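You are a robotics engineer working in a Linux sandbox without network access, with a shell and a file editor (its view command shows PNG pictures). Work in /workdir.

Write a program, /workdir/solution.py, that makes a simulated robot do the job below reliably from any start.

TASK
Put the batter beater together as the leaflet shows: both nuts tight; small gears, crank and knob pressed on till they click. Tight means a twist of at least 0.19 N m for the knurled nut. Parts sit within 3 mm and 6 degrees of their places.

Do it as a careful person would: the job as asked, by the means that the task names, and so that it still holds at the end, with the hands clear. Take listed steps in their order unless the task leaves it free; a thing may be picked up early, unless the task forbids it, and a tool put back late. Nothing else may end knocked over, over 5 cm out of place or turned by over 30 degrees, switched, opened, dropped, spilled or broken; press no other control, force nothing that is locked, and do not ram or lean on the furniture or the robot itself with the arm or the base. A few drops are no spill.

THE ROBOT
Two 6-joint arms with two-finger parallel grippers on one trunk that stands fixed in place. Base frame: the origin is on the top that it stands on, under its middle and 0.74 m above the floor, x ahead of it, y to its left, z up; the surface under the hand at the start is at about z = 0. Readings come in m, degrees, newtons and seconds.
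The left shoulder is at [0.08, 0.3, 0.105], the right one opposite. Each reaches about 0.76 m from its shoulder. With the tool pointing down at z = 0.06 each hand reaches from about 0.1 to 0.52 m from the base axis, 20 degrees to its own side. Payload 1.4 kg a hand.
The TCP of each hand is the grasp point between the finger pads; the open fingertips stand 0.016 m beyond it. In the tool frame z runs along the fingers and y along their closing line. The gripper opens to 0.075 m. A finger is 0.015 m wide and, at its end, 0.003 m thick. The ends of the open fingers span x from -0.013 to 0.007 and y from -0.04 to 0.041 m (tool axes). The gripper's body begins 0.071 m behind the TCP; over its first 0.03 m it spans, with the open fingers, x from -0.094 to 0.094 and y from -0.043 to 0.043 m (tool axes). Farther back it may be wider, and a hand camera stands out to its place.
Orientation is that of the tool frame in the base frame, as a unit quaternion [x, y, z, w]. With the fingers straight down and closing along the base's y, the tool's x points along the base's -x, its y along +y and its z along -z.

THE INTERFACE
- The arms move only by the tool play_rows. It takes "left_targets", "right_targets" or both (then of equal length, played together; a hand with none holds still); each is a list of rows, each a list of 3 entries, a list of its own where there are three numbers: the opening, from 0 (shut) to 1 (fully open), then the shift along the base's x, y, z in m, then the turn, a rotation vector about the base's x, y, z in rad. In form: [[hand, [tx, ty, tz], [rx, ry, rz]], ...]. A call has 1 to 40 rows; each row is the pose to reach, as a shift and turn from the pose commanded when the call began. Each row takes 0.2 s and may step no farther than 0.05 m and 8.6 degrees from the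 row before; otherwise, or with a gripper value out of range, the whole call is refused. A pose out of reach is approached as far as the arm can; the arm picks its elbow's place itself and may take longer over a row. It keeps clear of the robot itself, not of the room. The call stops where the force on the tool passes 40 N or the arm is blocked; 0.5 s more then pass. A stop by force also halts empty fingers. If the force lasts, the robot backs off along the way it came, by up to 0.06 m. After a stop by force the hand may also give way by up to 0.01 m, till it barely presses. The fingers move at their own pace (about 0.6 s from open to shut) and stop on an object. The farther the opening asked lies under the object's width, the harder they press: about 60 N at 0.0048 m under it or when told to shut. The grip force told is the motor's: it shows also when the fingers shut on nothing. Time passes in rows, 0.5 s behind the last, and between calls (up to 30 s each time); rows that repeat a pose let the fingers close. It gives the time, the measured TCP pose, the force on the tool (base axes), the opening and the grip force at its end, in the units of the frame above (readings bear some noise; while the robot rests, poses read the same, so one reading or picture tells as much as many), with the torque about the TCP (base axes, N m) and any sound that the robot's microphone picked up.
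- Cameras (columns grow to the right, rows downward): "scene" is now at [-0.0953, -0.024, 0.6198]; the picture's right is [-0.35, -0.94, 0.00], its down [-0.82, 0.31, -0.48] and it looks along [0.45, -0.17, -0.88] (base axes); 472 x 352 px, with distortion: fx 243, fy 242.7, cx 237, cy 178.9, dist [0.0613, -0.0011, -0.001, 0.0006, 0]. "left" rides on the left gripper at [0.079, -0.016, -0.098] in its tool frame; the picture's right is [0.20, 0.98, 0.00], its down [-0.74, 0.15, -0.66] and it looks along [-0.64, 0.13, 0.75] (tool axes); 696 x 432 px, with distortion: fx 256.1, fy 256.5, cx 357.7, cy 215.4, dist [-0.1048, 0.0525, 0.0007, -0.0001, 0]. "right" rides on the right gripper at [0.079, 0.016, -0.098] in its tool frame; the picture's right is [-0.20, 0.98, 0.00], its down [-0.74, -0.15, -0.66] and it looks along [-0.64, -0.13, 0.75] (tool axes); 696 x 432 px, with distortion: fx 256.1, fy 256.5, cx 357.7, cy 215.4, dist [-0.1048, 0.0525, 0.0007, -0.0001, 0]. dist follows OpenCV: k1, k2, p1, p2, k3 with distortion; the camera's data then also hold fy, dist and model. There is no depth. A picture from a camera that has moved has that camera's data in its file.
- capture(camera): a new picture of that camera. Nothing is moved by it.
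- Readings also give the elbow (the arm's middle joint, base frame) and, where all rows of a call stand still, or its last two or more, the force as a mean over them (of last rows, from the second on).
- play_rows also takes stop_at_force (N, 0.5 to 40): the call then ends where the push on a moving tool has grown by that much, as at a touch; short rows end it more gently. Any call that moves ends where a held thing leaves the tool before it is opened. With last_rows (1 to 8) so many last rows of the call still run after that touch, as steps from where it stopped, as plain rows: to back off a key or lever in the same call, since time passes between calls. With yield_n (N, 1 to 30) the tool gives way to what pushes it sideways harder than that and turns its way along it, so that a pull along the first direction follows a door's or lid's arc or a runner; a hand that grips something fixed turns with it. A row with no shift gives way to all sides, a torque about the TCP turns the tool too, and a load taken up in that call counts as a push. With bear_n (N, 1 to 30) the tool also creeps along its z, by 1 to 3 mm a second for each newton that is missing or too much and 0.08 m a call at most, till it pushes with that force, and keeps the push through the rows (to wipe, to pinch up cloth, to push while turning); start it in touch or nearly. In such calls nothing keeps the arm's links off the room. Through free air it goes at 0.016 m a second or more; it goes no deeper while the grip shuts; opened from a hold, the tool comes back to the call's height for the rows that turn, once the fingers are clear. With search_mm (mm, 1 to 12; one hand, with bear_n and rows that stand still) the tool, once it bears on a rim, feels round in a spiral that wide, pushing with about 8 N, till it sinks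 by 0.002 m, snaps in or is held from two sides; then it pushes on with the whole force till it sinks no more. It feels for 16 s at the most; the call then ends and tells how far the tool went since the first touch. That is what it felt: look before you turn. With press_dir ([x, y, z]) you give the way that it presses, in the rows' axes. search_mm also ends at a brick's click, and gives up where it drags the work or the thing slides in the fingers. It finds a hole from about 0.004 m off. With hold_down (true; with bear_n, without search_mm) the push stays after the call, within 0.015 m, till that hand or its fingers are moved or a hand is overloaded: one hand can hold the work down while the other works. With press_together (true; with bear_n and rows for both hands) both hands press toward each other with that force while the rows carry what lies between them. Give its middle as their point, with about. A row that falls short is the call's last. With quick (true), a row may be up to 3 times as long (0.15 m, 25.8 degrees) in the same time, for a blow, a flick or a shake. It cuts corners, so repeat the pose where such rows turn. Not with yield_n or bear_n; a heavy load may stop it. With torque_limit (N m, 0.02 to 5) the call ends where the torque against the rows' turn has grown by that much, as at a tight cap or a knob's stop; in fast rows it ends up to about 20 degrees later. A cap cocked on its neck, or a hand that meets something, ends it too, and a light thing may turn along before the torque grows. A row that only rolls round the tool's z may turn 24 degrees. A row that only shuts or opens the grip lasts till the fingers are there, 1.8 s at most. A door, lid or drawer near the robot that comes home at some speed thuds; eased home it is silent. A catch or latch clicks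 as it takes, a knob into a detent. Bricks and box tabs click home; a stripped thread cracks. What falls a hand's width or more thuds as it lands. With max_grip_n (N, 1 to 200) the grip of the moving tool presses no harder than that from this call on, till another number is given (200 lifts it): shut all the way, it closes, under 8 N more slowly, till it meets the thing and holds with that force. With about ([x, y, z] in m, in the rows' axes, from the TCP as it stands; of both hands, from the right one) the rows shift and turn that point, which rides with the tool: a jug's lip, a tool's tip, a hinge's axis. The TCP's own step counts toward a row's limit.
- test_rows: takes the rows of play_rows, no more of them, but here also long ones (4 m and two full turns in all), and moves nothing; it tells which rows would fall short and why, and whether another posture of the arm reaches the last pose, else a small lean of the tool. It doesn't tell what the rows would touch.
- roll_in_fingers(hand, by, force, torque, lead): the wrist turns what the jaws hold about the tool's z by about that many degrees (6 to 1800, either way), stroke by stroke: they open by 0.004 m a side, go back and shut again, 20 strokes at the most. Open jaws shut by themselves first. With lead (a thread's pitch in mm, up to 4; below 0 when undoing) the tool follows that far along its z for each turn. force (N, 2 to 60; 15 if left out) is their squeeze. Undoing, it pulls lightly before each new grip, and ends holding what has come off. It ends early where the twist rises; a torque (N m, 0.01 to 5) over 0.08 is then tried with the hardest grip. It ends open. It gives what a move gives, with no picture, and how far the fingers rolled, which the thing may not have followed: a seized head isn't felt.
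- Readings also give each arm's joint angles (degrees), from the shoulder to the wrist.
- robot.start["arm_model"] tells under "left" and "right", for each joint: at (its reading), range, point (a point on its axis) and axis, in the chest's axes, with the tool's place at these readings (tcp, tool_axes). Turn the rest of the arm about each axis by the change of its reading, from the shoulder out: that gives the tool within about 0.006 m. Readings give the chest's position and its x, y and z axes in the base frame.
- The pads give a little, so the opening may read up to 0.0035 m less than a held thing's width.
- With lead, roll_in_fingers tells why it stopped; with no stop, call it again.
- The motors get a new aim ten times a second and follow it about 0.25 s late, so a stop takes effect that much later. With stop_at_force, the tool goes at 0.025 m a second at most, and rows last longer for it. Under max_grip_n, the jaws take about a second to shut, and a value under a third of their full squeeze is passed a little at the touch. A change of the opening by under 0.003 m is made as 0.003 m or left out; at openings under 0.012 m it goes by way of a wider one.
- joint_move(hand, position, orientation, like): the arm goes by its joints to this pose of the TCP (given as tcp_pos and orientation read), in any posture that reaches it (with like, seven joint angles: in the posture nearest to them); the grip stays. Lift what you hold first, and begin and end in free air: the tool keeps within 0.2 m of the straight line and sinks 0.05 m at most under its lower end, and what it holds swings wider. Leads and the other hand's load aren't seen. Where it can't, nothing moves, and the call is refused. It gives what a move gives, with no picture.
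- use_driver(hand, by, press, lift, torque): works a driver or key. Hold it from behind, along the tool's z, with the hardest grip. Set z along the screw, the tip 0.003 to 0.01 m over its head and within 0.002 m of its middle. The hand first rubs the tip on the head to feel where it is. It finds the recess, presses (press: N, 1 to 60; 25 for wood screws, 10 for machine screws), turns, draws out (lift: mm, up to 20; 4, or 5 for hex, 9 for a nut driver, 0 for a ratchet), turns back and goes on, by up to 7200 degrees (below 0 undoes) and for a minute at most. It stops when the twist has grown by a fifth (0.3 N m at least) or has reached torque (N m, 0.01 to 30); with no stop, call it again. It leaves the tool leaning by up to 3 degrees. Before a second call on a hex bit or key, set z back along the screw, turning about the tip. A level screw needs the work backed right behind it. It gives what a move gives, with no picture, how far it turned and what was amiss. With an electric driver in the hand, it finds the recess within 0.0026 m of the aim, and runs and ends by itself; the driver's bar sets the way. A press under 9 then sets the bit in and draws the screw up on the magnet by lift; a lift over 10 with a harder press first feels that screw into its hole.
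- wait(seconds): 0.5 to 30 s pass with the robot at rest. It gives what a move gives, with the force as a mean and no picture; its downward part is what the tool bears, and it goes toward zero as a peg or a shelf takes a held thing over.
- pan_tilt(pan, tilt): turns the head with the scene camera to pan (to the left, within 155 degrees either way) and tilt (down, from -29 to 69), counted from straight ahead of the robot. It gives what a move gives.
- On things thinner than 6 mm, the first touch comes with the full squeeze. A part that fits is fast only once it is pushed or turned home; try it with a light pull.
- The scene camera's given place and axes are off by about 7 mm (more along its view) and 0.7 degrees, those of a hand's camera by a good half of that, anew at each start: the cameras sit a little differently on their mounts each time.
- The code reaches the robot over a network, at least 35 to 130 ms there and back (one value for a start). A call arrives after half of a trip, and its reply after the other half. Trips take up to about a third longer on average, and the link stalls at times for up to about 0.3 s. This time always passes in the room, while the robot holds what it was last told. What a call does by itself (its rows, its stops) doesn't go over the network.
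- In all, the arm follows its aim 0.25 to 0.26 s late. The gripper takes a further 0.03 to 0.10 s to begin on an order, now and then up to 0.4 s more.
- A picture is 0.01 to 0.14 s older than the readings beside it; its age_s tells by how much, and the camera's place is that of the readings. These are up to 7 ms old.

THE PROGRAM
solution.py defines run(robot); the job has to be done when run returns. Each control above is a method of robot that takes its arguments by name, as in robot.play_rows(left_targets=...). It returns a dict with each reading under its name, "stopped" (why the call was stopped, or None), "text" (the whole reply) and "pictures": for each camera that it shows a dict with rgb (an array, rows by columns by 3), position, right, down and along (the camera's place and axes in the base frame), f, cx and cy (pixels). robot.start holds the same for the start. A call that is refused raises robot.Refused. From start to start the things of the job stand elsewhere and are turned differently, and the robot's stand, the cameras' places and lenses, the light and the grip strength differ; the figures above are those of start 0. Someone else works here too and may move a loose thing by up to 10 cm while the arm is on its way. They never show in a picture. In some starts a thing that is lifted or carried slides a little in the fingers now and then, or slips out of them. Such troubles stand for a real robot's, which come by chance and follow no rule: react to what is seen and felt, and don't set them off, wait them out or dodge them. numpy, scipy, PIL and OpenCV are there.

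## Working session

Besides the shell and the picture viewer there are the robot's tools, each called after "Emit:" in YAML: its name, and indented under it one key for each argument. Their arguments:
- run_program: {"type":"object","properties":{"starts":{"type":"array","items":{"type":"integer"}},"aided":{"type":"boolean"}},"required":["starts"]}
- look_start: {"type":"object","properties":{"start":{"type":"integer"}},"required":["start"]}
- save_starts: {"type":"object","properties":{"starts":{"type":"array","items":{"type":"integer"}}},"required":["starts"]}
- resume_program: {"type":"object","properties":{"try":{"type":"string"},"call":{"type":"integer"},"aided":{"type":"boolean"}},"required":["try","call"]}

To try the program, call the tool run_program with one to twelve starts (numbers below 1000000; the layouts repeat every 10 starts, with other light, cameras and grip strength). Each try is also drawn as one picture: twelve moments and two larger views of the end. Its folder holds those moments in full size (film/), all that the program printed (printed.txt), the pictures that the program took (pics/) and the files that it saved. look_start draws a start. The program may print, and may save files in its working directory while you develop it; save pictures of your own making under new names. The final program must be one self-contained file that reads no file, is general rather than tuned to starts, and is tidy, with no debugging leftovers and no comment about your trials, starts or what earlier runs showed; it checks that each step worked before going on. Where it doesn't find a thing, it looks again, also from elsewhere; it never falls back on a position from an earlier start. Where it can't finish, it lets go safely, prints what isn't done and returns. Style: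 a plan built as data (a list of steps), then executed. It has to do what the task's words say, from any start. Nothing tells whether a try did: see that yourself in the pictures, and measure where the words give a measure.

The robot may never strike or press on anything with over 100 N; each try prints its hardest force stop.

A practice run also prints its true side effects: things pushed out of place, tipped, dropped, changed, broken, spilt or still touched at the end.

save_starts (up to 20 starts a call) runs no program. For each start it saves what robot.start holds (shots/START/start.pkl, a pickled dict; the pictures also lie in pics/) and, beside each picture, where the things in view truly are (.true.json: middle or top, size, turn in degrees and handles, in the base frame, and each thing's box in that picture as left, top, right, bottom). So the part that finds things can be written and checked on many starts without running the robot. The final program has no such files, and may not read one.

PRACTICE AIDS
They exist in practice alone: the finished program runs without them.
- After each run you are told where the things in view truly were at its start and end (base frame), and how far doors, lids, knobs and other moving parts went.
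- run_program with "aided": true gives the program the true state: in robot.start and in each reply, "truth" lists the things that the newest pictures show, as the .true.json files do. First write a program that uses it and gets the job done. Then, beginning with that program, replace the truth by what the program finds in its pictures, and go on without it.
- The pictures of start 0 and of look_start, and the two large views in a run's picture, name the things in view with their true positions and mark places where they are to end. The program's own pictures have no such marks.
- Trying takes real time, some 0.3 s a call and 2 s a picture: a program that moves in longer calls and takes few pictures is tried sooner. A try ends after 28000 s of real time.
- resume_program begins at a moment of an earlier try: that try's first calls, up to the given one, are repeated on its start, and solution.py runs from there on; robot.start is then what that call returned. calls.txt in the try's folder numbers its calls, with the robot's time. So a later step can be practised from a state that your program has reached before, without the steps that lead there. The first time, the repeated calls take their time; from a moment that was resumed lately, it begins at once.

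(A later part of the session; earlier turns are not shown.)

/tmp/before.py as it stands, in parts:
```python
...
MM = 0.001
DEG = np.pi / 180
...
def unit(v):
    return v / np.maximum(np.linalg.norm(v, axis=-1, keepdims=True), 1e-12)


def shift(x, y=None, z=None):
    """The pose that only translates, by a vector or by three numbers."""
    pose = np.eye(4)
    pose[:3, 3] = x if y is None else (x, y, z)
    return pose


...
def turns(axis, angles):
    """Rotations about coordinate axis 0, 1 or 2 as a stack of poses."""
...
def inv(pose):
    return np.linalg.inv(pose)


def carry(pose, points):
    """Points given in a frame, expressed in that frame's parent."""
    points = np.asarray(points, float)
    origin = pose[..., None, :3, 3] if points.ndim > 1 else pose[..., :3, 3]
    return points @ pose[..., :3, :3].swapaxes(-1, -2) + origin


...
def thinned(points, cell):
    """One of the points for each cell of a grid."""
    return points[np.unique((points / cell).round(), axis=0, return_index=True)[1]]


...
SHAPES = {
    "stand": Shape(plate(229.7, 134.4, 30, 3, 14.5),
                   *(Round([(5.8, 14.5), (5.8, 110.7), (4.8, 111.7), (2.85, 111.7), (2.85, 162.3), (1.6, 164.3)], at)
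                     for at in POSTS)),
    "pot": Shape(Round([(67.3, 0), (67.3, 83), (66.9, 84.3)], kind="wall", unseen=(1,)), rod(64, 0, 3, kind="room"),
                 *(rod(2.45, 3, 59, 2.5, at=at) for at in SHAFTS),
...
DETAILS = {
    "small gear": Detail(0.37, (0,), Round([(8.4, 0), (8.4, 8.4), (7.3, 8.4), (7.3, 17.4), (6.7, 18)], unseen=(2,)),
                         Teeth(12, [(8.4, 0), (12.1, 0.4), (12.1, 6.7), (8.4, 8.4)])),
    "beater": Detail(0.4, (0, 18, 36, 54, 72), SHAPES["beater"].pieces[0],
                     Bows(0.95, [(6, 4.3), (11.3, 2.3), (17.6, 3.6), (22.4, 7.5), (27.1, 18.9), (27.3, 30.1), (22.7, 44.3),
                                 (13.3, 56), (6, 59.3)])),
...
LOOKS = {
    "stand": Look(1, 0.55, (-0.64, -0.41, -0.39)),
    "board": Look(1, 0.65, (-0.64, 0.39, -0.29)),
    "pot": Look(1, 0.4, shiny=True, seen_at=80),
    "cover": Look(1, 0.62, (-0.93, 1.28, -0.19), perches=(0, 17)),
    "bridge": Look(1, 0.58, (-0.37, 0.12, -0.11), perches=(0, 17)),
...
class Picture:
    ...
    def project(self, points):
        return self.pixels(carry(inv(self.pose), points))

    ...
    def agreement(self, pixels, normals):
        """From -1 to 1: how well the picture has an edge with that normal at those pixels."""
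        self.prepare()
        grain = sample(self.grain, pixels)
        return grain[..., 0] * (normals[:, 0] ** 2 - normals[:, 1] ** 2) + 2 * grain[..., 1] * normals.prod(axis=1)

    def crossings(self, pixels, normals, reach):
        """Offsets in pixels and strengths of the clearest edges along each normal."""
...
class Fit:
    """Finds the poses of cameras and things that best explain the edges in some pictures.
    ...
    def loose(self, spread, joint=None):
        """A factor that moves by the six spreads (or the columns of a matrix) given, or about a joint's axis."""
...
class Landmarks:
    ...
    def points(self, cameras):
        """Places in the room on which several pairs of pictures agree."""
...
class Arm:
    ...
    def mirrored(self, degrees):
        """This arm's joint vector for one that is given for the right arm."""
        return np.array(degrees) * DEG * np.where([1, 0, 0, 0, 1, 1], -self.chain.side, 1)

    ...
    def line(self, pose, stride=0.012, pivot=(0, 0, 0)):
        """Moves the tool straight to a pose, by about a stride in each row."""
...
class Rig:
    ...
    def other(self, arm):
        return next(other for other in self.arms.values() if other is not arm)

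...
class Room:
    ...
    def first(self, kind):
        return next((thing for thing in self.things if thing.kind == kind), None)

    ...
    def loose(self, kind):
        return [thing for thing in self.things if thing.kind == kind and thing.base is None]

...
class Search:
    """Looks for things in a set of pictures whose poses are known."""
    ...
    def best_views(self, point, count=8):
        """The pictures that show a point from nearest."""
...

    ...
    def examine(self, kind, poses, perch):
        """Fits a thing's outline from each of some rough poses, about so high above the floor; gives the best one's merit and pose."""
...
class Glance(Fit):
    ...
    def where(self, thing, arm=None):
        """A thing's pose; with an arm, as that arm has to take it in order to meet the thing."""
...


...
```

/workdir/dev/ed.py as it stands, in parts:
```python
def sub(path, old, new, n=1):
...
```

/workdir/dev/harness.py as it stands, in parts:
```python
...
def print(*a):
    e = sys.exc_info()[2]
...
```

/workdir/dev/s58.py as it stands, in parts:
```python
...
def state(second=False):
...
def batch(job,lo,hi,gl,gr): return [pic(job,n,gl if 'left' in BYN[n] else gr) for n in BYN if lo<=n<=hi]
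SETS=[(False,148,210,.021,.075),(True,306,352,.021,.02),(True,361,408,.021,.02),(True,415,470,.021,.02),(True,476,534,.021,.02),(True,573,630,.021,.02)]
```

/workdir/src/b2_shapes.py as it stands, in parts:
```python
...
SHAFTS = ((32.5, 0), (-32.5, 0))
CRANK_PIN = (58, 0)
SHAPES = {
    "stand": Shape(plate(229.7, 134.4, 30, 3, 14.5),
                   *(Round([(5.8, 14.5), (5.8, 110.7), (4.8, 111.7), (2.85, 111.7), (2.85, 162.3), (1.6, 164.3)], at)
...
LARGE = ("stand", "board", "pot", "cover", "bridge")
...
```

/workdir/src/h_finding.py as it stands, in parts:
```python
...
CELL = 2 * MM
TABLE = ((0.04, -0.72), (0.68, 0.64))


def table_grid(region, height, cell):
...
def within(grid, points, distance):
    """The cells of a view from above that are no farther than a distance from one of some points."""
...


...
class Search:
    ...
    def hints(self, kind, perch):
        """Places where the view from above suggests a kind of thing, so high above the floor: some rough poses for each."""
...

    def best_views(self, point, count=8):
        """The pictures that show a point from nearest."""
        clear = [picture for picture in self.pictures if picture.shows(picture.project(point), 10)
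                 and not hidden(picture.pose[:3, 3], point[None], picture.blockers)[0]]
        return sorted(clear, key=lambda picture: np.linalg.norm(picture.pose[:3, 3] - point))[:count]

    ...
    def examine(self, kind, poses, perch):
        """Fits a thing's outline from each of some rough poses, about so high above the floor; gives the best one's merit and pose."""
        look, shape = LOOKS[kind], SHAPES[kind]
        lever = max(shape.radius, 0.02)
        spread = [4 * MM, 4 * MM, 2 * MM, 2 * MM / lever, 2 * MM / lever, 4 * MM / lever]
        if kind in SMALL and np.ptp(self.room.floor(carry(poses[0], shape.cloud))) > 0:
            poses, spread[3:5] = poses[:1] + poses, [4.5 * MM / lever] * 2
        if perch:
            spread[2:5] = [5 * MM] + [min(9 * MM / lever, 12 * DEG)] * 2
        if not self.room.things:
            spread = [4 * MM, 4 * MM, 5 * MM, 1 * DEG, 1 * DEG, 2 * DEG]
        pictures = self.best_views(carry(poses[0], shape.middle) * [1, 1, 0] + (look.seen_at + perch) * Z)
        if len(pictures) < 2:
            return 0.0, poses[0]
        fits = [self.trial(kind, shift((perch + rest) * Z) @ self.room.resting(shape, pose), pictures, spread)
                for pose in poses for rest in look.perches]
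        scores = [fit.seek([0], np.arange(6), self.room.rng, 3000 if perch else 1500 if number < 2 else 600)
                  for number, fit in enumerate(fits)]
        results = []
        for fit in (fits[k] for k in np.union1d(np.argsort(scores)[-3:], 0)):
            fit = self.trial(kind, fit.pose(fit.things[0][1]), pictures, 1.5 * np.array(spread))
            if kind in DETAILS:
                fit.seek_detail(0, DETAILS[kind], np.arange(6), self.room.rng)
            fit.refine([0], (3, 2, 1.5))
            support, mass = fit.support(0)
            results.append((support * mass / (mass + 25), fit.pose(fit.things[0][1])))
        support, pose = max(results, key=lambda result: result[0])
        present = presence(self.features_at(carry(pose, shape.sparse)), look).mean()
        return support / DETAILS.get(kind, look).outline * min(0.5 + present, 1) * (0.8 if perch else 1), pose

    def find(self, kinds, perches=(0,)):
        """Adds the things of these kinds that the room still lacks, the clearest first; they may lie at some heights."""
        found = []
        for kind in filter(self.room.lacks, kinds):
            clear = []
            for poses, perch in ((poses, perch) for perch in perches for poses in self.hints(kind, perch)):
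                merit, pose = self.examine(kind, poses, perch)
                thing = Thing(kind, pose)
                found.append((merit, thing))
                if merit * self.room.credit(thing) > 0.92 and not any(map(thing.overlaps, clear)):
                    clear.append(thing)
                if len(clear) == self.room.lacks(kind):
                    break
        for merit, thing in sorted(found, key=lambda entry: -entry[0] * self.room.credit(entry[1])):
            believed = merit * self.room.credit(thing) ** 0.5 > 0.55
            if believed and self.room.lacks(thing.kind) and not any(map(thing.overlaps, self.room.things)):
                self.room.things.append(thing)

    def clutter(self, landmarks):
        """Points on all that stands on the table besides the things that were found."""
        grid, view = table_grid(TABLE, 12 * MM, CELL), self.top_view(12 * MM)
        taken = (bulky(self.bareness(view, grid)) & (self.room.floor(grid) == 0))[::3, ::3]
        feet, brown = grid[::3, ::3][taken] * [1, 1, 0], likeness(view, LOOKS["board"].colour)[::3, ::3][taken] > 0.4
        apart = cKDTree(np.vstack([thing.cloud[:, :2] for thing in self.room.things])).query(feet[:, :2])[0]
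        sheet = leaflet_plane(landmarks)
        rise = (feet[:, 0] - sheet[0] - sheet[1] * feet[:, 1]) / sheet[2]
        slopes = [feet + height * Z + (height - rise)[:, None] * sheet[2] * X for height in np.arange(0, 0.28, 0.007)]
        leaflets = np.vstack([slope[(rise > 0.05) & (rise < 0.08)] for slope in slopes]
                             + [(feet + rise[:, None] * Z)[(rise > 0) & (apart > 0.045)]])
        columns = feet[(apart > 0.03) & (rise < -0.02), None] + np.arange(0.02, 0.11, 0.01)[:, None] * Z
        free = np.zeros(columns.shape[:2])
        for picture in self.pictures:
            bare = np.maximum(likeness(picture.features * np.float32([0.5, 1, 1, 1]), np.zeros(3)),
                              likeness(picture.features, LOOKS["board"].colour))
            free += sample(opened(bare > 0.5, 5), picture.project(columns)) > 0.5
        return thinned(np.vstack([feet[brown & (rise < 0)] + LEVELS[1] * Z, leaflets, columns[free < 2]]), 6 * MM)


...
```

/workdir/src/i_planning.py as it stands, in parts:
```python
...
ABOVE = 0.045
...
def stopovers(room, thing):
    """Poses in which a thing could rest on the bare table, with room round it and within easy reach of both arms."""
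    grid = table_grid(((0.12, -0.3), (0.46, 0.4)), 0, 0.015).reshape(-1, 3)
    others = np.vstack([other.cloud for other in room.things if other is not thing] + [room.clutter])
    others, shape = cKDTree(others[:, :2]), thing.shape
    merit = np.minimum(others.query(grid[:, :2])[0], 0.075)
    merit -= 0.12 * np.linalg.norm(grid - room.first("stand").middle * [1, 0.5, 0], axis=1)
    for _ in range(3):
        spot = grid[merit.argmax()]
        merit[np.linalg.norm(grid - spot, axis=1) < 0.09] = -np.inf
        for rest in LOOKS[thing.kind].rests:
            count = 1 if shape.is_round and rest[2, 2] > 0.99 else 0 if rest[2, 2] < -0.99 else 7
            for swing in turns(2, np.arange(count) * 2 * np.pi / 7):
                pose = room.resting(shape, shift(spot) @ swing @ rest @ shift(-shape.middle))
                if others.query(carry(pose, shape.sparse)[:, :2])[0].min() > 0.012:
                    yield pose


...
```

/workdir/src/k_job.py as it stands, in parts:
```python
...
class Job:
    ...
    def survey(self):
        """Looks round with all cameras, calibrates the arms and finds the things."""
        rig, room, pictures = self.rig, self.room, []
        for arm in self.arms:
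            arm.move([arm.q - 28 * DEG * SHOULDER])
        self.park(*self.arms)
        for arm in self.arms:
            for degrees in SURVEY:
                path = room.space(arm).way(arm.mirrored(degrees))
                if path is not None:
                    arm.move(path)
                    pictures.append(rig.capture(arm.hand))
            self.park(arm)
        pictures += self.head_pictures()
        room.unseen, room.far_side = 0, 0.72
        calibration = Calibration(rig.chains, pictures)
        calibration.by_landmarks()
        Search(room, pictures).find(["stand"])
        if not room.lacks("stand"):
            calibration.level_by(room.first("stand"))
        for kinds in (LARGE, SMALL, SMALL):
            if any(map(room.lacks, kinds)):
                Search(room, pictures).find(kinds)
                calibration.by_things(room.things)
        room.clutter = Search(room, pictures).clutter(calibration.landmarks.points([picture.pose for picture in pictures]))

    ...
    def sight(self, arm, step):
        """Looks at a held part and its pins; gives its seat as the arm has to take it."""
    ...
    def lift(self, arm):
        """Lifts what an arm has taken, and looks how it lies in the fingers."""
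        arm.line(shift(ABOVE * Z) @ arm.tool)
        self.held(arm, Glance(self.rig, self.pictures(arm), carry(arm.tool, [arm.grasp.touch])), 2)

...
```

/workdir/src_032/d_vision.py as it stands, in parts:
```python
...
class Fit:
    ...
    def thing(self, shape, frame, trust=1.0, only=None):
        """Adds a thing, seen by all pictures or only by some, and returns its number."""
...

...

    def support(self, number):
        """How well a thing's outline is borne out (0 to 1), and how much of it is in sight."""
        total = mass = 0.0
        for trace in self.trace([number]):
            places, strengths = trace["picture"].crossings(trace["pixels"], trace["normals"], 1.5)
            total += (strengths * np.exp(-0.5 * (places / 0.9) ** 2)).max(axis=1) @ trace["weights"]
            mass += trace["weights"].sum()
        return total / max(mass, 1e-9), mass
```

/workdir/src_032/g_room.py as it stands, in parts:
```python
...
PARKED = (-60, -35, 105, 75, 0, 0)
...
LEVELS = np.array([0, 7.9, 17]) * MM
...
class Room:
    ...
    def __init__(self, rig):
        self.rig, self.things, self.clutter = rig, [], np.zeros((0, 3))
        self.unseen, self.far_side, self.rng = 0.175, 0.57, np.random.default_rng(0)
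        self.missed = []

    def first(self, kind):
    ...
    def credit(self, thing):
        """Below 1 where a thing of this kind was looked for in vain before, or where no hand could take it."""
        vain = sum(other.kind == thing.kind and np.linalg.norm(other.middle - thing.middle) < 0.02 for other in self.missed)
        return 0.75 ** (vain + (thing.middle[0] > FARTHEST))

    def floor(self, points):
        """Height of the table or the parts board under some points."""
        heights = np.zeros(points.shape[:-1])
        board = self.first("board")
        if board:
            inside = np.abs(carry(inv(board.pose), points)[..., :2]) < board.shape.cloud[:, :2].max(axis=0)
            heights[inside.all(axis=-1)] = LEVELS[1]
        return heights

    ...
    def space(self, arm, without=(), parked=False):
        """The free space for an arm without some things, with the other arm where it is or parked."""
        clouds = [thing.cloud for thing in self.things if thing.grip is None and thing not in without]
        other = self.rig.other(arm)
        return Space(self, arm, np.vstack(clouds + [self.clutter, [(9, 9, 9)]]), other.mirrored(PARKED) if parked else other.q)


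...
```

```bash
cd /workdir; cat /tmp/a.txt; sed -n 150,300p src/b1_solids.py; grep -n '"rows"\]' src/*.py; nproc; uptime
```

```text
[148, 210, 0.021, 0.075] 125.83413648605347
   0.58 [ 561.7 -400.5   58.3] 0.86 0.024 0.5 0.76 0.3
   0.49 [454.3 142.   68.4] 0.99 0.024 0.0 0.0 78.7
   0.44 [566.5 318.9  17.6] -0.31 0.024 0.34 0.55 0.6
   0.44 [518.   13.3  15.8] -0.11 0.0 0.0 0.0 15.7
   0.42 [519.1  46.1  19.1] -0.07 0.0 0.0 0.0 19.2
   0.42 [576.6 320.9  14.8] -0.15 0.012 0.43 0.76 0.5
                                                                   self.profile[-1] * [0, 1]])
        points = []
        for low, high in zip(path, path[1:]):
            for radius, height in np.linspace(low, high, 2 + int(np.linalg.norm(high - low) / step)):
                core, out = self.outline(radius, step)
                points.append(np.c_[core + radius * out, np.full(len(out), height)])
        if self.half.all():
            grid = [np.linspace(a - h, a + h, 2 + int(2 * h / step)) for a, h in zip(self.at, self.half)]
            points.append(np.array(list(itertools.product(*grid, self.profile[[0, -1], 1]))))
        return thinned(np.vstack(points), 0.7 * step)


class Teeth:
    """A ring of thin upright fins, given in mm by the corners of one as (radius, height)."""

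    at = half = np.zeros(2)

    def __init__(self, count, profile):
        self.profile, self.turns = np.array(profile) * MM, turns(2, np.arange(count) * 2 * np.pi / count)
        self.corners = carry(self.turns, np.insert(self.profile, 1, 0, axis=1))

    def edges(self, eye, step):
        rows = []
        for index, run in enumerate(np.diff(self.corners, axis=1).swapaxes(0, 1)):
            count = max(1, round(np.linalg.norm(run[0]) / step))
            rows += [np.c_[self.corners[:, index] + share * run, unit(run), np.tile([0.6, index], (len(run), 1))]
                     for share in (np.arange(count) + 0.5) / count]
        return np.vstack(rows)

    def solids(self):
        inset = 0.3 * MM * (X - Y + Z)
        fin = box_corners(np.insert(self.profile.min(axis=0), 1, 0) + inset, np.insert(self.profile.max(axis=0), 1, 0) - inset)
        return [hull(corners) for corners in carry(self.turns, fin)]

    def surface(self):
        return self.corners.reshape(-1, 3)


class Bows:
    """Four bows of wire round the axis, given in mm by the wire's radius and by points along one as (radius, height)."""

    at = half = np.zeros(2)

    def __init__(self, radius, profile):
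        self.radius, self.profile = radius * MM, np.array(profile) * MM
        lengths = np.r_[0, np.linalg.norm(np.diff(self.profile, axis=0), axis=1).cumsum()]
        self.curve = CubicSpline(lengths, np.insert(self.profile, 1, 0, axis=1))
        self.turns = turns(2, np.arange(4) * np.pi / 2)

    def edges(self, eye, step):
        runs = np.arange(step, self.curve.x[-1], 2 * step)
        points, along = (carry(self.turns, self.curve(runs, order)).reshape(-1, 3) for order in (0, 1))
        aside = self.radius * unit(np.cross(along, points - eye))
        return np.vstack([np.c_[points + side * aside, unit(along), np.ones(len(points)), np.tile(runs, 4)] for side in (1, -1)])

    def solids(self):
        return []

    def surface(self):
        return carry(self.turns, self.curve(self.curve.x)).reshape(-1, 3)


class Shape:
    """A rigid thing made of upright pieces."""

    def __init__(self, *pieces):
        self.pieces = pieces
        self.solids = np.array([solid for piece in pieces for solid in piece.solids()])
        self.cloud = np.vstack([piece.surface() for piece in pieces])
        self.middle = (self.cloud.min(axis=0) + self.cloud.max(axis=0)) / 2
        self.radius = np.linalg.norm(self.cloud - self.middle, axis=1).max()
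        self.sparse = thinned(self.cloud, np.clip(0.1 * self.radius, 3 * MM, 12 * MM))
        self.height = self.cloud[:, 2].max()
        self.overturn = shift(self.height * Z) @ turns(1, np.pi)
        self.is_round = not any(piece.at.any() or piece.half.any() for piece in pieces)

    def edges(self, eye, spacing):
        """Edge rows as seen from the eye, about this angle apart, with their piece's number."""
        rows = []
        for number, piece in enumerate(self.pieces):
            distance = max(np.linalg.norm(eye - [*piece.at, piece.profile[:, 1].mean()]), 0.08)
            found = piece.edges(eye, spacing * distance)
            rows.append(np.c_[found, np.full(len(found), number)])
        return np.vstack(rows)


class Gripper:
    """The fingers at a given gap and the hand behind them, in the tool's frame."""

    OUTER_EDGE = np.array([(5.9, 2.74, 14.53), (5.93, 7.62, -12.67), (5.84, 23.63, -50.73), (5.8, 24.5, -71)]) * MM
    FAR_EDGE = np.array([(-6.5, -0.12, 13.11), (-28.13, 0.75, -10.85), (-55.57, 2.86, -40.57), (-84, 4, -71)]) * MM
    TIP_EDGE = np.array([(4.07, 0.1, 14.76), (-6.88, 0.08, 14.07)]) * MM
    SECTIONS = np.array([(16, -5, 0, 2.5), (-12, -29, 0.7, 7.5), (-51, -65, 2.9, 23.7), (-71, -84, 3.5, 24.5)]) * MM
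    MIDDLE = 0.6 * MM * Y
    BODY = (((-0.094, -0.043, -0.102), (0.007, 0.043, -0.068)), ((-0.08, -0.036, -0.2), (-0.008, 0.036, -0.1)))
    HEELS = np.array([(-86, y, -58, 10) for y in (-24, -8, 8, 24)]) * MM
    CAMERA = (((0.062, -0.034, -0.126), (0.098, 0.034, -0.086)), ((-0.01, -0.02, -0.15), (0.07, 0.02, -0.11)))

    def __init__(self, gap):
        self.lines, pieces = [], [box_corners(*box) for box in self.BODY]
        for side in (1, -1):
            outer, far, tip = ((edge + gap / 2 * Y) * [1, side, 1] + self.MIDDLE
                               for edge in (self.OUTER_EDGE, self.FAR_EDGE, self.TIP_EDGE))
            self.lines += [outer[:2], outer[1:3], far[:2], far[1:3], tip]
            rings = [[(x, side * (y + gap / 2), z) for x in (6 * MM, back) for y in (inner, outside)]
                     for z, back, inner, outside in self.SECTIONS] + self.MIDDLE
            pieces += [rings[k:k + 2].reshape(-1, 3) for k in range(3)]
        self.solids = np.array([hull(piece) for piece in pieces])
        boxes = [fill(*box) for box in self.BODY + self.CAMERA]
        self.spheres = np.vstack([*boxes, self.HEELS, self.finger(gap, 1), self.finger(gap, -1)])

    def finger(self, gap, side):
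        spheres = []
        for z in np.array([14.6, 12, 8.7, 4.7, 0, -5.5, -12, -19, -27, -37, -49, -62]) * MM:
            back, inner, outer = (np.interp(-z, -self.SECTIONS[:, 0], column) for column in self.SECTIONS.T[1:])
            spheres.append(fill((back, gap / 2 + inner, z - (outer - inner) / 2), (6 * MM, gap / 2 + outer, z + (outer - inner) / 2)))
        return np.vstack(spheres) * [1, side, 1, 1] + np.r_[self.MIDDLE, 0]

    def edges(self, eye, spacing):
        rows = []
        for number, (start, end) in enumerate(self.lines):
            share = np.linspace(0.06, 0.94, 14)
            rows.append(np.c_[start + share[:, None] * (end - start), np.tile([*unit(end - start), 1], (14, 1)),
                              share, np.full(14, number)])
        return np.vstack(rows)


@functools.lru_cache(maxsize=None)
def gripper_at(tenths):
    return Gripper(tenths * 0.1 * MM)


def gripper(gap):
    return gripper_at(round(gap / (0.1 * MM)))
2
 17:02:33 up 20:00,  0 users,  load average: 2.43, 1.92, 1.22
```

```bash
cd /workdir; grep -l "left the tool" runs/*/printed.txt runs/*/*.txt 2>/dev/null | sort -u | tr '\n' ' '; echo; ls runs | tr '\n' ' '; echo; for d in runs/029* runs/030* runs/031*; do echo $d $(grep -c "" $d/printed.txt) $(grep -i -E "^(pot|first|second|bridge|drive|cover|crank|knob)[a-z ]*: " $d/printed.txt | cut -c1-80 | tr '\n' '|'); done
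```

```text
runs/027_start23/log.txt runs/027_start25/log.txt runs/027_start26/log.txt runs/029_start43/log.txt runs/029_start44/log.txt runs/032_start48/printed.txt runs/033_start54/printed.txt runs/033_start58/printed.txt runs/033_start59/printed.txt 
002_start0 003_start0 004_start0 004_start3 005_start0 006_start0 007_start0 008_start0 008_start1 008_start2 008_start3 008_start4 008_start5 008_start6 008_start7 008_start8 008_start9 009_start0 009_start1 010_start0 011_start0 011_start1 012_start0 012_start1 013_start0 013_start1 014_start0 015_start0 015_start1 015_start2 016_start0 017_start1 018_start0 018_start1 018_start2 018_start3 018_start7 018_start8 018_start9 019_start1 020_start1 021_start1 022_start1 023_start1 024_start10 024_start11 024_start12 024_start13 024_start14 024_start15 024_start16 024_start17 024_start18 024_start19 025_start0 025_start1 026_start0 026_start1 027_start20 027_start22 027_start23 027_start24 027_start25 027_start26 027_start28 027_start29 028_start30 028_start31 028_start32 028_start34 028_start35 028_start36 028_start37 028_start39 029_start40 029_start41 029_start42 029_start43 029_start44 029_start45 029_start46 029_start47 030_start44 031_start44 032_start48 032_start49 032_start50 032_start51 032_start52 033_start53 033_start54 033_start55 033_start56 033_start57 033_start58 033_start59 
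runs/029_start40 1
runs/029_start41 1
runs/029_start42 1
runs/029_start43 1
runs/029_start44 1
runs/029_start45 1
runs/029_start46 1
runs/029_start47 1
runs/030_start44 1
runs/031_start44 1
```

```bash
cd /workdir; cat > /tmp/t59.py <<'E'
from s58 import *
def pieces(fit,number):
    tot=np.zeros(2);mass=np.zeros(2)
    for trace in fit.trace([number]):
        places,strengths=trace["picture"].crossings(trace["pixels"],trace["normals"],1.5)
        s=(strengths*np.exp(-0.5*(places/0.9)**2)).max(axis=1)*trace['weights'];k=trace['rows'][:,8].astype(int)
        tot+=np.bincount(k,s,2);mass+=np.bincount(k,trace['weights'],2)
    return np.round(tot/np.maximum(mass,1e-9),2),mass.round()
LOG=[]
old=Fit.support
def sup(self,n):
    r=old(self,n)
    if self.things[n][0] is DETAILS['beater'].shape: LOG.append((r[0],pieces(self,n)))
    return r
Fit.support=sup
def AXIS_(): pass
def in_pot(self,pot,count=80000):
    rng=self.room.rng;marks=np.outer(np.linspace(0.025,0.11,7),Z)
    def poses_of(v):
        lean=np.linalg.norm(v[:,2:],axis=1)
        poses=turns(2,np.arctan2(v[:,3],v[:,2]))@turns(1,lean)
        poses[:,:3,3]=np.c_[v[:,:2],3*MM+22*MM*np.sin(lean)]
        return poses
    pictures=self.best_views(pot.middle+0.03*Z)
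    spread=np.array([0.05,0.05,1.2,1.2])
    v=rng.uniform(-1,1,(count,4))*spread
    for scatter in (0.05,0.025,0.012,0):
        poses=poses_of(v);axes=carry(poses,marks)
        ok=((np.linalg.norm(axes[...,:2],axis=-1)<0.062)|(axes[...,2]>0.084)).all(axis=1)&(np.linalg.norm(v[:,:2],axis=1)<0.055)
        v,poses,axes=v[ok],pot.pose@poses[ok],carry(pot.pose,axes[ok])
        score=0
        for p in pictures:
            aside=np.where(marks[:,2:]<0.09,5.8*MM,2.9*MM)*unit(np.cross(poses[:,None,:3,2],axes-p.pose[:3,3]))
            for side in (1,-1):
                px=p.project(axes+side*aside);normals=unit(np.gradient(px,axis=1))@[[0,1],[-1,0]]
                score=score+p.agreement(px.reshape(-1,2),normals.reshape(-1,2)).reshape(len(v),-1).mean(axis=1)
        order=np.argsort(-score)
        if scatter:
            best=v[order[:600]];v=np.vstack([best,best.repeat(14,0)+scatter*spread*rng.standard_normal((14*len(best),4))])
    score=score/len(pictures)/2
    for _ in range(6):
        k=score.argmax();yield score[k],poses[k]
        score[np.linalg.norm(axes-axes[k],axis=-1).mean(axis=1)<0.012]=-np.inf
for k in map(int,sys.argv[1:]):
    second,*rest=SETS[k]
    job=state(second);room=job.room;P=batch(job,*rest);t0=time.time();S=Search(room,P);pot=room.first('pot');print('set',k)
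    G_=list(in_pot(S,pot));print('  t',time.time()-t0)
    for sc,pose in G_:
        LOG.clear();m,po=S.examine('beater',[pose],pot.pose[2,3]+3*MM)
        print('  ',round(sc,2),mm(carry(inv(pot.pose)@pose,SHAPES['beater'].middle)),(inv(pot.pose)@pose)[:3,2],'->',round(m,2),mm(carry(inv(pot.pose)@po,SHAPES['beater'].middle)),(inv(pot.pose)@po)[:3,2],max(LOG,key=lambda l:l[0]))
    print('  t',time.time()-t0)
    for t in room.loose('beater'):
        LOG.clear();m,po=S.examine('beater',[t.pose],0);print('  real',round(m,2),max(LOG,key=lambda l:l[0]))
    if k==4:
        for c,b in (((526.9,76.1),0),((527.6,33.5),0)):
            LOG.clear();m,po=S.examine('beater',[shift(c[0]*MM,c[1]*MM,0)@turns(2,a*DEG)@LOOKS['beater'].rests[1]@shift(-SHAPES['beater'].middle) for a in (0,180,-3,177)],0);print('  phantom',round(m,2),mm(carry(po,SHAPES['beater'].middle)),max(LOG,key=lambda l:l[0]))
E
(RUN=033_start58 dev/py /tmp/t59.py 0 1 2 > /tmp/a.txt 2>&1 &) ; RUN=033_start58 dev/py /tmp/t59.py 4 3 5; sleep 5; cat /tmp/a.txt
```

```text
set 4
  t 3.1487982273101807
   0.32 [-5.7 35.3 57.4] [0.42 0.61 0.67] -> 0.54 [-2.7 36.  55.2] [0.32 0.56 0.77] (np.float64(0.35360225957020797), (array([0.31, 0.4 ]), array([378., 371.])))
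   0.3 [-16.   21.2  52.3] [0.48 0.69 0.54] -> 0.55 [-2.1 36.6 54. ] [0.33 0.56 0.76] (np.float64(0.3685837225321813), (array([0.33, 0.41]), array([373., 370.])))
   0.28 [-29.4   0.7  60.5] [-0.03 -0.    1.  ] -> 0.25 [-29.2   1.4  66.9] [-0.01  0.04  1.  ] (np.float64(0.1866615248929704), (array([0.24, 0.12]), array([345., 253.])))
   0.27 [-2.3 18.1 53.8] [0.25 0.78 0.58] -> 0.36 [-2.4 30.2 58. ] [0.28 0.77 0.58] (np.float64(0.22208986362679384), (array([0.2 , 0.25]), array([405., 367.])))
   0.25 [-19.   39.3  55. ] [0.6  0.52 0.61] -> 0.56 [-3.  36.4 56.3] [0.33 0.57 0.76] (np.float64(0.35602599446907673), (array([0.32, 0.39]), array([385., 381.])))
   0.22 [-12.   26.5  59.8] [0.38 0.56 0.74] -> 0.54 [-2.7 36.1 55. ] [0.31 0.55 0.77] (np.float64(0.355501774926403), (array([0.31, 0.4 ]), array([377., 370.])))
  t 8.175700426101685
  phantom 0.66 [534.6  76.6  25.8] (np.float64(0.2975112805847957), (array([0.37, 0.22]), array([297., 264.])))
  phantom 0.66 [526.9  36.4  29.9] (np.float64(0.30610697816967236), (array([0.41, 0.19]), array([254., 224.])))
set 3
  t 2.8118209838867188
   0.33 [-6.5 38.9 58.4] [0.43 0.57 0.7 ] -> 0.59 [-1.3 37.1 52.2] [0.35 0.57 0.74] (np.float64(0.35320621797108853), (array([0.35, 0.35]), array([395., 297.])))
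   0.3 [-16.1  32.4  54.9] [0.53 0.59 0.61] -> 0.62 [-2.3 36.9 52.5] [0.32 0.57 0.76] (np.float64(0.3690810252346792), (array([0.37, 0.37]), array([396., 301.])))
   0.28 [-18.7  19.5  48.5] [0.53 0.71 0.46] -> 0.37 [-13.8  29.2  46.4] [0.35 0.57 0.74] (np.float64(0.24654523738658884), (array([0.3 , 0.16]), array([388., 221.])))
   0.27 [-14.    6.5  48.3] [0.38 0.81 0.45] -> 0.22 [-12.2  19.6  42. ] [0.61 0.78 0.11] (np.float64(0.1431401486489894), (array([0.17, 0.12]), array([298., 261.])))
   0.26 [-8.  19.3 54.6] [0.39 0.7  0.6 ] -> 0.56 [-1.  36.1 51. ] [0.37 0.57 0.74] (np.float64(0.33790918793726377), (array([0.34, 0.33]), array([392., 298.])))
   0.26 [ 4.8 46.6 60.7] [0.33 0.55 0.77] -> 0.6 [-0.9 38.2 53.8] [0.34 0.57 0.75] (np.float64(0.34734583864308743), (array([0.34, 0.35]), array([395., 310.])))
  t 7.5898518562316895
set 5
  t 2.619096517562866
   0.34 [-0.6 30.5 57.2] [0.43 0.61 0.67] -> 0.56 [-1.  33.5 52.5] [0.43 0.54 0.72] (np.float64(0.37487717738255305), (array([0.38, 0.37]), array([261., 167.])))
   0.33 [-3.7 16.4 53.5] [0.41 0.71 0.57] -> 0.55 [-1.  33.6 52.3] [0.44 0.54 0.72] (np.float64(0.3736011742677744), (array([0.38, 0.36]), array([260., 167.])))
   0.32 [ 0.5  9.7 63.8] [ 0.43 -0.05  0.9 ] -> 0.41 [ 3.4 14.6 67.8] [ 0.43 -0.02  0.9 ] (np.float64(0.2458246604711945), (array([0.29, 0.18]), array([230., 164.])))
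   0.31 [ 7.8 34.3 63.9] [ 0.39 -0.09  0.92] -> 0.36 [ 1.4 32.7 58. ] [ 0.42 -0.15  0.89] (np.float64(0.24732328595241018), (array([0.23, 0.27]), array([216., 146.])))
   0.28 [ 1.  17.1 61.3] [0.45 0.42 0.78] -> 0.39 [-0.3 20.5 58. ] [0.45 0.07 0.89] (np.float64(0.26684644900130167), (array([0.3 , 0.21]), array([232., 142.])))
   0.28 [-9.2  8.3 45.7] [0.44 0.8  0.4 ] -> 0.3 [-9.4 18.7 39.8] [0.45 0.26 0.85] (np.float64(0.2521032114081489), (array([0.29, 0.15]), array([223.,  94.])))
  t 6.281269311904907
set 0
  t 3.4980406761169434
   0.36 [ 0.8 30.9 57.4] [0.25 0.7  0.67] -> 0.78 [-3.2 37.6 53.9] [0.34 0.58 0.74] (np.float64(0.39733726165938893), (array([0.35, 0.45]), array([638., 539.])))
   0.33 [-9.6 19.6 53.3] [0.37 0.74 0.56] -> 0.78 [-3.2 37.6 53.9] [0.34 0.58 0.74] (np.float64(0.3971539903807511), (array([0.35, 0.45]), array([638., 539.])))
   0.29 [ 0.5 43.4 62.8] [0.38 0.37 0.84] -> 0.78 [-3.2 37.6 54. ] [0.34 0.58 0.74] (np.float64(0.3964627500924122), (array([0.35, 0.45]), array([638., 542.])))
   0.27 [-11.9  38.2  57.6] [0.54 0.5  0.67] -> 0.77 [-2.2 38.5 53.1] [0.36 0.59 0.72] (np.float64(0.391865057954032), (array([0.34, 0.45]), array([611., 525.])))
   0.27 [-13.9   9.6  47.4] [0.32 0.84 0.43] -> 0.36 [-19.4  10.6  37.5] [0.41 0.77 0.48] (np.float64(0.21016589104455918), (array([0.28, 0.11]), array([478., 330.])))
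   -inf [ 0.6 29.4 58.1] [0.29 0.66 0.69] -> 0.78 [-3.2 37.6 53.9] [0.34 0.58 0.74] (np.float64(0.39703777629190584), (array([0.35, 0.45]), array([638., 541.])))
  t 8.575447082519531
  real 0.86 (np.float64(0.3618053894651744), (array([0.34, 0.39]), array([257., 219.])))
set 1
  t 2.524890661239624
   0.43 [-5.7 37.  57.1] [0.45 0.6  0.66] -> 0.85 [-4.  37.5 55.5] [0.34 0.56 0.76] (np.float64(0.44494589235046594), (array([0.42, 0.48]), array([358., 245.])))
   0.33 [ 3.8 45.7 63.1] [0.1  0.51 0.86] -> 0.86 [-4.  37.5 55.5] [0.34 0.56 0.75] (np.float64(0.447126888663096), (array([0.43, 0.48]), array([357., 245.])))
   0.33 [-16.6  32.8  59. ] [0.45 0.54 0.71] -> 0.86 [-4.  37.4 55.5] [0.34 0.56 0.76] (np.float64(0.445454415976741), (array([0.42, 0.48]), array([358., 245.])))
   0.32 [-22.7  23.7  51.4] [0.53 0.67 0.52] -> 0.55 [-8.2 34.9 54.5] [0.54 0.59 0.61] (np.float64(0.28944306362160427), (array([0.32, 0.24]), array([318., 217.])))
   0.27 [ 9.  46.9 59. ] [0.67 0.21 0.71] -> 0.47 [ 4.  53.4 43.3] [0.18 0.26 0.95] (np.float64(0.2797320824919697), (array([0.29, 0.26]), array([263., 138.])))
   0.27 [-10.   18.4  52.9] [0.36 0.75 0.56] -> 0.88 [-3.5 37.2 54.5] [0.37 0.57 0.73] (np.float64(0.463776712142839), (array([0.45, 0.48]), array([301., 211.])))
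  t 6.701822996139526
set 2
  t 2.0328750610351562
   0.47 [-6.9 29.6 59.2] [0.34 0.6  0.72] -> 0.59 [-4.4 36.9 54.8] [0.34 0.59 0.73] (np.float64(0.38742938229546503), (array([0.34, 0.45]), array([218., 146.])))
   0.44 [-7.2 13.2 61.2] [0.2  0.59 0.78] -> 0.4 [-7.9 28.8 56.8] [0.28 0.39 0.88] (np.float64(0.28757219417955876), (array([0.31, 0.25]), array([218., 116.])))
   0.42 [ 1.5 48.1 63.9] [0.19 0.35 0.92] -> 0.41 [-3.5 39.9 51.1] [0.31 0.51 0.8 ] (np.float64(0.28110496831286935), (array([0.29, 0.27]), array([224., 127.])))
   0.41 [-11.4   3.   53.8] [0.29 0.76 0.58] -> 0.31 [-8.8 18.8 55.6] [0.28 0.27 0.92] (np.float64(0.2555222297879781), (array([0.32, 0.14]), array([152.,  82.])))
   0.39 [-7.8 15.9 52.1] [0.35 0.77 0.54] -> 0.39 [-5.1 34.1 43.6] [0.36 0.45 0.82] (np.float64(0.3093551300823952), (array([0.34, 0.24]), array([211.,  98.])))
   0.37 [-6.3 12.1 63.8] [0.3  0.04 0.95] -> 0.26 [-4.9 20.9 59. ] [ 0.18 -0.37  0.91] (np.float64(0.18631929639264344), (array([0.17, 0.2 ]), array([134., 110.])))
  t 5.307098627090454
```

```bash
cd /workdir; cat dev/ed.py; cat > /tmp/e1.py <<'E'
from ed import sub
sub('src/g_room.py','''        self.rig, self.things, self.clutter = rig, [], np.zeros((0, 3))
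        self.unseen, self.far_side, self.rng = 0.175, 0.57, np.random.default_rng(0)
        self.missed = []
''','''        self.rig, self.things, self.missed = rig, [], []
        self.leaflets = self.clutter = np.zeros((0, 3))
        self.unseen, self.far_side, self.rng = 0.175, 0.57, np.random.default_rng(0)

    def add(self, thing):
        """Takes in a thing that was found; a large one may have passed for clutter till now."""
        self.things.append(thing)
        if thing.kind in LARGE:
            self.clutter = self.clutter[~within(self.clutter, thing.cloud, 0.03)]
''')
sub('src/g_room.py','''        """Below 1 where a thing of this kind was looked for in vain before, or where no hand could take it."""
        vain =''','''        """0 within a leaflet; below 1 where a thing of this kind was looked for in vain before, or where no hand could take it."""
        if np.mean(cKDTree(self.leaflets).query(thing.cloud, distance_upper_bound=6 * MM)[0] < 1) > 0.25:
            return 0
        vain =''')
sub('src/g_room.py','''    def floor(self, points):''','''    def in_pot(self, thing):
        pot = self.first("pot")
        return pot is not None and pot is not thing and np.linalg.norm((thing.middle - pot.middle)[:2]) < POT_RADIUS

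    def floor(self, points):''')
sub('src/g_room.py','np.vstack(clouds + [self.clutter, [(9, 9, 9)]]), other.mirrored(PARKED) if parked else other.q)',
    'np.vstack(clouds), other.mirrored(PARKED) if parked else other.q)')
sub('src/g_room.py','''        clouds = [thing.cloud for thing in self.things if thing.grip is None and thing not in without]
''','''        clouds = [thing.cloud for thing in self.things if thing.grip is None and thing not in without]
        clouds += [self.leaflets, self.clutter, [(9, 9, 9)]]
''')
sub('src/i_planning.py','+ [room.clutter])','+ [room.leaflets, room.clutter])')
sub('src/b2_shapes.py','CRANK_PIN = (58, 0)\n','CRANK_PIN = (58, 0)\nPOT_RADIUS, POT_FLOOR = 65 * MM, 3 * MM\n')
sub('src/d_vision.py','''    def support(self, number):
        """How well a thing's outline is borne out (0 to 1), and how much of it is in sight."""
        total = mass = 0.0
        for trace in self.trace([number]):
            places, strengths = trace["picture"].crossings(trace["pixels"], trace["normals"], 1.5)
            total += (strengths * np.exp(-0.5 * (places / 0.9) ** 2)).max(axis=1) @ trace["weights"]
            mass += trace["weights"].sum()
''','''    def support(self, number, first_piece=0):
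        """How well a thing's outline, from one of its pieces on, is borne out (0 to 1), and how much of it is in sight."""
        total = mass = 0.0
        for trace in self.trace([number]):
            places, strengths = trace["picture"].crossings(trace["pixels"], trace["normals"], 1.5)
            weights = trace["weights"] * (trace["rows"][:, -1] >= first_piece)
            total += (strengths * np.exp(-0.5 * (places / 0.9) ** 2)).max(axis=1) @ weights
            mass += weights.sum()
''')
sub('src/h_finding.py','''    def best_views(self, point, count=8):''','''    def shaft_signs(self, poses, pictures):
        """For each of many poses of a beater: how well the flanks of its shaft agree with some pictures."""
        marks, signs = carry(poses, SHAFT_MARKS), np.zeros(len(poses))
        for picture, side in itertools.product(pictures, (1, -1)):
            aside = unit(np.cross(poses[:, None, :3, 2], marks - picture.pose[:3, 3]))
            pixels = picture.project(marks + side * np.where(SHAFT_MARKS[:, 2:] < 0.09, 5.8 * MM, 2.9 * MM) * aside)
            normals = unit(np.gradient(pixels, axis=1)) @ [[0, 1], [-1, 0]]
            signs += picture.agreement(pixels.reshape(-1, 2), normals.reshape(-1, 2)).reshape(-1, len(SHAFT_MARKS)).sum(axis=1)
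        return signs

    def leaning_beaters(self, pot):
        """Rough poses, the likeliest first, in which a beater may stand, lean or lie in the pot."""
        rng, pictures = self.room.rng, self.best_views(pot.middle + 0.03 * Z)
        spread = np.array([0.05, 0.05, 1.2, 1.2])
        stances = spread * rng.uniform(-1, 1, (60000, 4))
        for scatter in (0.05, 0.025, 0.012, 0):
            lean = np.linalg.norm(stances[:, 2:], axis=1)
            poses = turns(2, np.arctan2(stances[:, 3], stances[:, 2])) @ turns(1, lean)
            poses[:, :3, 3] = np.c_[stances[:, :2], POT_FLOOR + 22 * MM * np.sin(lean)]
            marks = carry(poses, SHAFT_MARKS)
            fits = ((np.linalg.norm(marks[..., :2], axis=-1) < POT_RADIUS - 3 * MM) | (marks[..., 2] > pot.shape.height)).all(axis=1)
            best = np.flatnonzero(fits)[np.argsort(-self.shaft_signs(pot.pose @ poses[fits], pictures))[:600]]
            stances = stances[best].repeat(15, axis=0) + scatter * spread * rng.standard_normal((15 * len(best), 4))
        for _ in range(6):
            if len(best):
                yield pot.pose @ poses[best[0]]
                best = best[np.linalg.norm(marks[best] - marks[best[0]], axis=-1).mean(axis=1) > 0.012]

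    def candidates(self, kind, perches):
        """Rough poses for each place where a thing may be, with its height above the floor."""
        pot = self.room.first("pot")
        if kind == "beater" and pot and pot.base:
            yield from (([pose], pot.pose[2, 3] + POT_FLOOR) for pose in self.leaning_beaters(pot))
        yield from ((poses, perch) for perch in perches for poses in self.hints(kind, perch))

    def best_views(self, point, count=8):''')
sub('src/h_finding.py','TABLE = ((0.04, -0.72), (0.68, 0.64))\n','TABLE = ((0.04, -0.72), (0.68, 0.64))\nSHAFT_MARKS = np.outer(np.linspace(0.025, 0.11, 7), Z)\n')
sub('src/h_finding.py','for poses, perch in ((poses, perch) for perch in perches for poses in self.hints(kind, perch)):','for poses, perch in self.candidates(kind, perches):')
sub('src/h_finding.py','                self.room.things.append(thing)','                self.room.add(thing)')
sub('src/h_finding.py','''            support, mass = fit.support(0)
''','''            support, mass = fit.support(0)
            if kind == "beater":  # any straight edge passes for its shaft, so its bows have to show as well
                support = min(support, fit.support(0, first_piece=1)[0])
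''')
sub('src/h_finding.py','"""Points on all that stands on the table besides the things that were found."""','"""Points on the leaflets, and on all else that stands on the table besides the things that were found."""')
sub('src/h_finding.py','        return thinned(np.vstack([feet[brown & (rise < 0)] + LEVELS[1] * Z, leaflets, columns[free < 2]]), 6 * MM)',
 '        return thinned(leaflets, 6 * MM), thinned(np.vstack([feet[brown & (rise < 0)] + LEVELS[1] * Z, columns[free < 2]]), 6 * MM)')
sub('src/k_job.py','''        room.clutter = Search(room, pictures).clutter(calibration.landmarks.points([picture.pose for picture in pictures]))''',
'''        landmarks = calibration.landmarks.points([picture.pose for picture in pictures])
        room.leaflets, room.clutter = Search(room, pictures).clutter(landmarks)''')
sub('src/k_job.py','''        """Lifts what an arm has taken, and looks how it lies in the fingers."""
        arm.line(shift(ABOVE * Z) @ arm.tool)
''','''        """Lifts what an arm has taken, out of the pot if it was there, and looks how it lies in the fingers."""
        arm.line(shift(ABOVE * (2 if self.room.in_pot(arm.load) else 1) * Z) @ arm.tool)
''')
E
dev/py /tmp/e1.py; grep -n "clutter" src/*.py dev/ex10.py dev/ex18.py | cut -c1-160; cat dev/mk.sh; cat dev/ex18.py; sed -n 1,200p dev/ex10.py
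```

```text
def sub(path, old, new, n=1):
    path='/workdir/src/'+path if '/' not in path else path
    s=open(path).read(); assert s.count(old)>=1,(path,old); assert n==0 or s.count(old)==1,('many',path,old); open(path,'w').write(s.replace(old,new))
src/g_room.py:59:        self.leaflets = self.clutter = np.zeros((0, 3))
src/g_room.py:63:        """Takes in a thing that was found; a large one may have passed for clutter till now."""
src/g_room.py:66:            self.clutter = self.clutter[~within(self.clutter, thing.cloud, 0.03)]
src/g_room.py:105:        clouds += [self.leaflets, self.clutter, [(9, 9, 9)]]
src/h_finding.py:245:    def clutter(self, landmarks):
src/i_planning.py:149:    others = np.vstack([other.cloud for other in room.things if other is not thing] + [room.leaflets, room.clutter])
src/k_job.py:85:        room.leaflets, room.clutter = Search(room, pictures).clutter(landmarks)
#!/bin/bash
# mk.sh exfile UPTO [run_startS/sNNNN]
cd /workdir
if [ -n "$3" ]; then echo "RESUME = '/workdir/runs/$3.pkl'" > /tmp/cfg.py; else echo "RESUME = None" > /tmp/cfg.py; fi
echo "UPTO = $2" >> /tmp/cfg.py
dev/build.sh dev/harness.py /tmp/cfg.py dev/$1.py
SEARCHES = 24
_thread = Job.thread
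def thread(self, arm, step):
    if Dev.drops.pop(step.name, None):
        thing = arm.load
        goal = arm.chain.reach(shift((step.travel + 1.5 * HOVER) * Z) @ self.seat(step) @ inv(thing.grip))
        path = self.room.space(arm).way(goal)
        if path is not None:
            aims = arm.rows_through(path); aims = aims[:min(Dev.rng.integers(2, 7), max(2, len(aims) // 2))]
            rows = arm.targets(aims); wider = min(1, (max(arm.grasp.span, arm.gap) + 10 * MM) / WIDEST)
            for row in rows[arm.hand + '_targets'][-2:]: row[0] = wider
            self.rig.call('play_rows', **rows); arm.aim, arm.opening = aims[-1], wider
            say('DROP', step.name, 'at', mm(arm.tool[:3, 3]))
            arm.set_gap(0)
            raise Stopped('staged drop')
    return _thread(self, arm, step)
Job.thread = thread
wrap_(Job, 'look_for', lambda s, r, n, b, kinds, *a: say('  TRUTH', [(t['name'], mm(t['centre']).astype(int).tolist(), t.get('tilt')) for t in Dev.seen.values() if any(k.split()[-1] == t['name'].split()[-1] for k in kinds)]), lambda s, *a: setattr(Dev, 'seen', {}))
_call2 = Rig.call
def call2(self, control, **a):
    if time.time() - Dev.t0 > 4700: raise RuntimeError('out of time')
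    r = _call2(self, control, **a)
    for t in r.get('truth') or []:
        if 'centre' in t and hasattr(Dev, 'seen'): Dev.seen[(t['name'], *np.round(np.array(t['centre']) * 100))] = t
    return r
Rig.call = call2
def run(robot):
    job = start(robot, RESUME)
    Dev.rng = np.random.default_rng(int(robot.start['pictures']['scene']['rgb'].sum()))
    odds = {'pot': .25, 'beater': .25, 'bridge': .35, 'small gear': .45, 'drive gear': .5, 'sleeve': .35, 'cover': .4, 'nut': .45, 'crank': .7, 'knob': .8}
    Dev.drops = {step.name: Dev.rng.random() < odds[step.kind] for step in PLAN}
    say('PLANNED', [k for k, v in Dev.drops.items() if v])
    try:
        job.survey(); save(job, 'survey'); say('lacks', [k for k in LOOKS if job.room.lacks(k)])
        for step in PLAN[:UPTO]:
            if step.name not in job.built: job.do(step); save(job, step.name)
        _print('all done')
        job.finish()
    except Exception:
        say(traceback.format_exc()); save(job); _print('failed', step.name)
def run(robot):
    job = start(robot, RESUME)
    try:
        if RESUME is None: job.survey(); save(job, 'survey'); say('lacks', [k for k in LOOKS if job.room.lacks(k)])
        for step in PLAN[:UPTO]:
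            if step.name not in job.built: job.do(step); save(job, step.name)
        _print('all done')
    except Exception:
        say(traceback.format_exc()); save(job); _print('failed', step.name)
    job.finish()
```

Emit:
save_starts:
  starts: [53,54,55,56,59]

```text
shots/53: start.pkl, pics/000_scene.true.json, pics/000_right.true.json, pics/000_left.true.json
shots/54: start.pkl, pics/000_scene.true.json, pics/000_right.true.json, pics/000_left.true.json
shots/55: start.pkl, pics/000_scene.true.json, pics/000_right.true.json, pics/000_left.true.json
shots/56: start.pkl, pics/000_scene.true.json, pics/000_right.true.json, pics/000_left.true.json
shots/59: start.pkl, pics/000_scene.true.json, pics/000_right.true.json, pics/000_left.true.json
```

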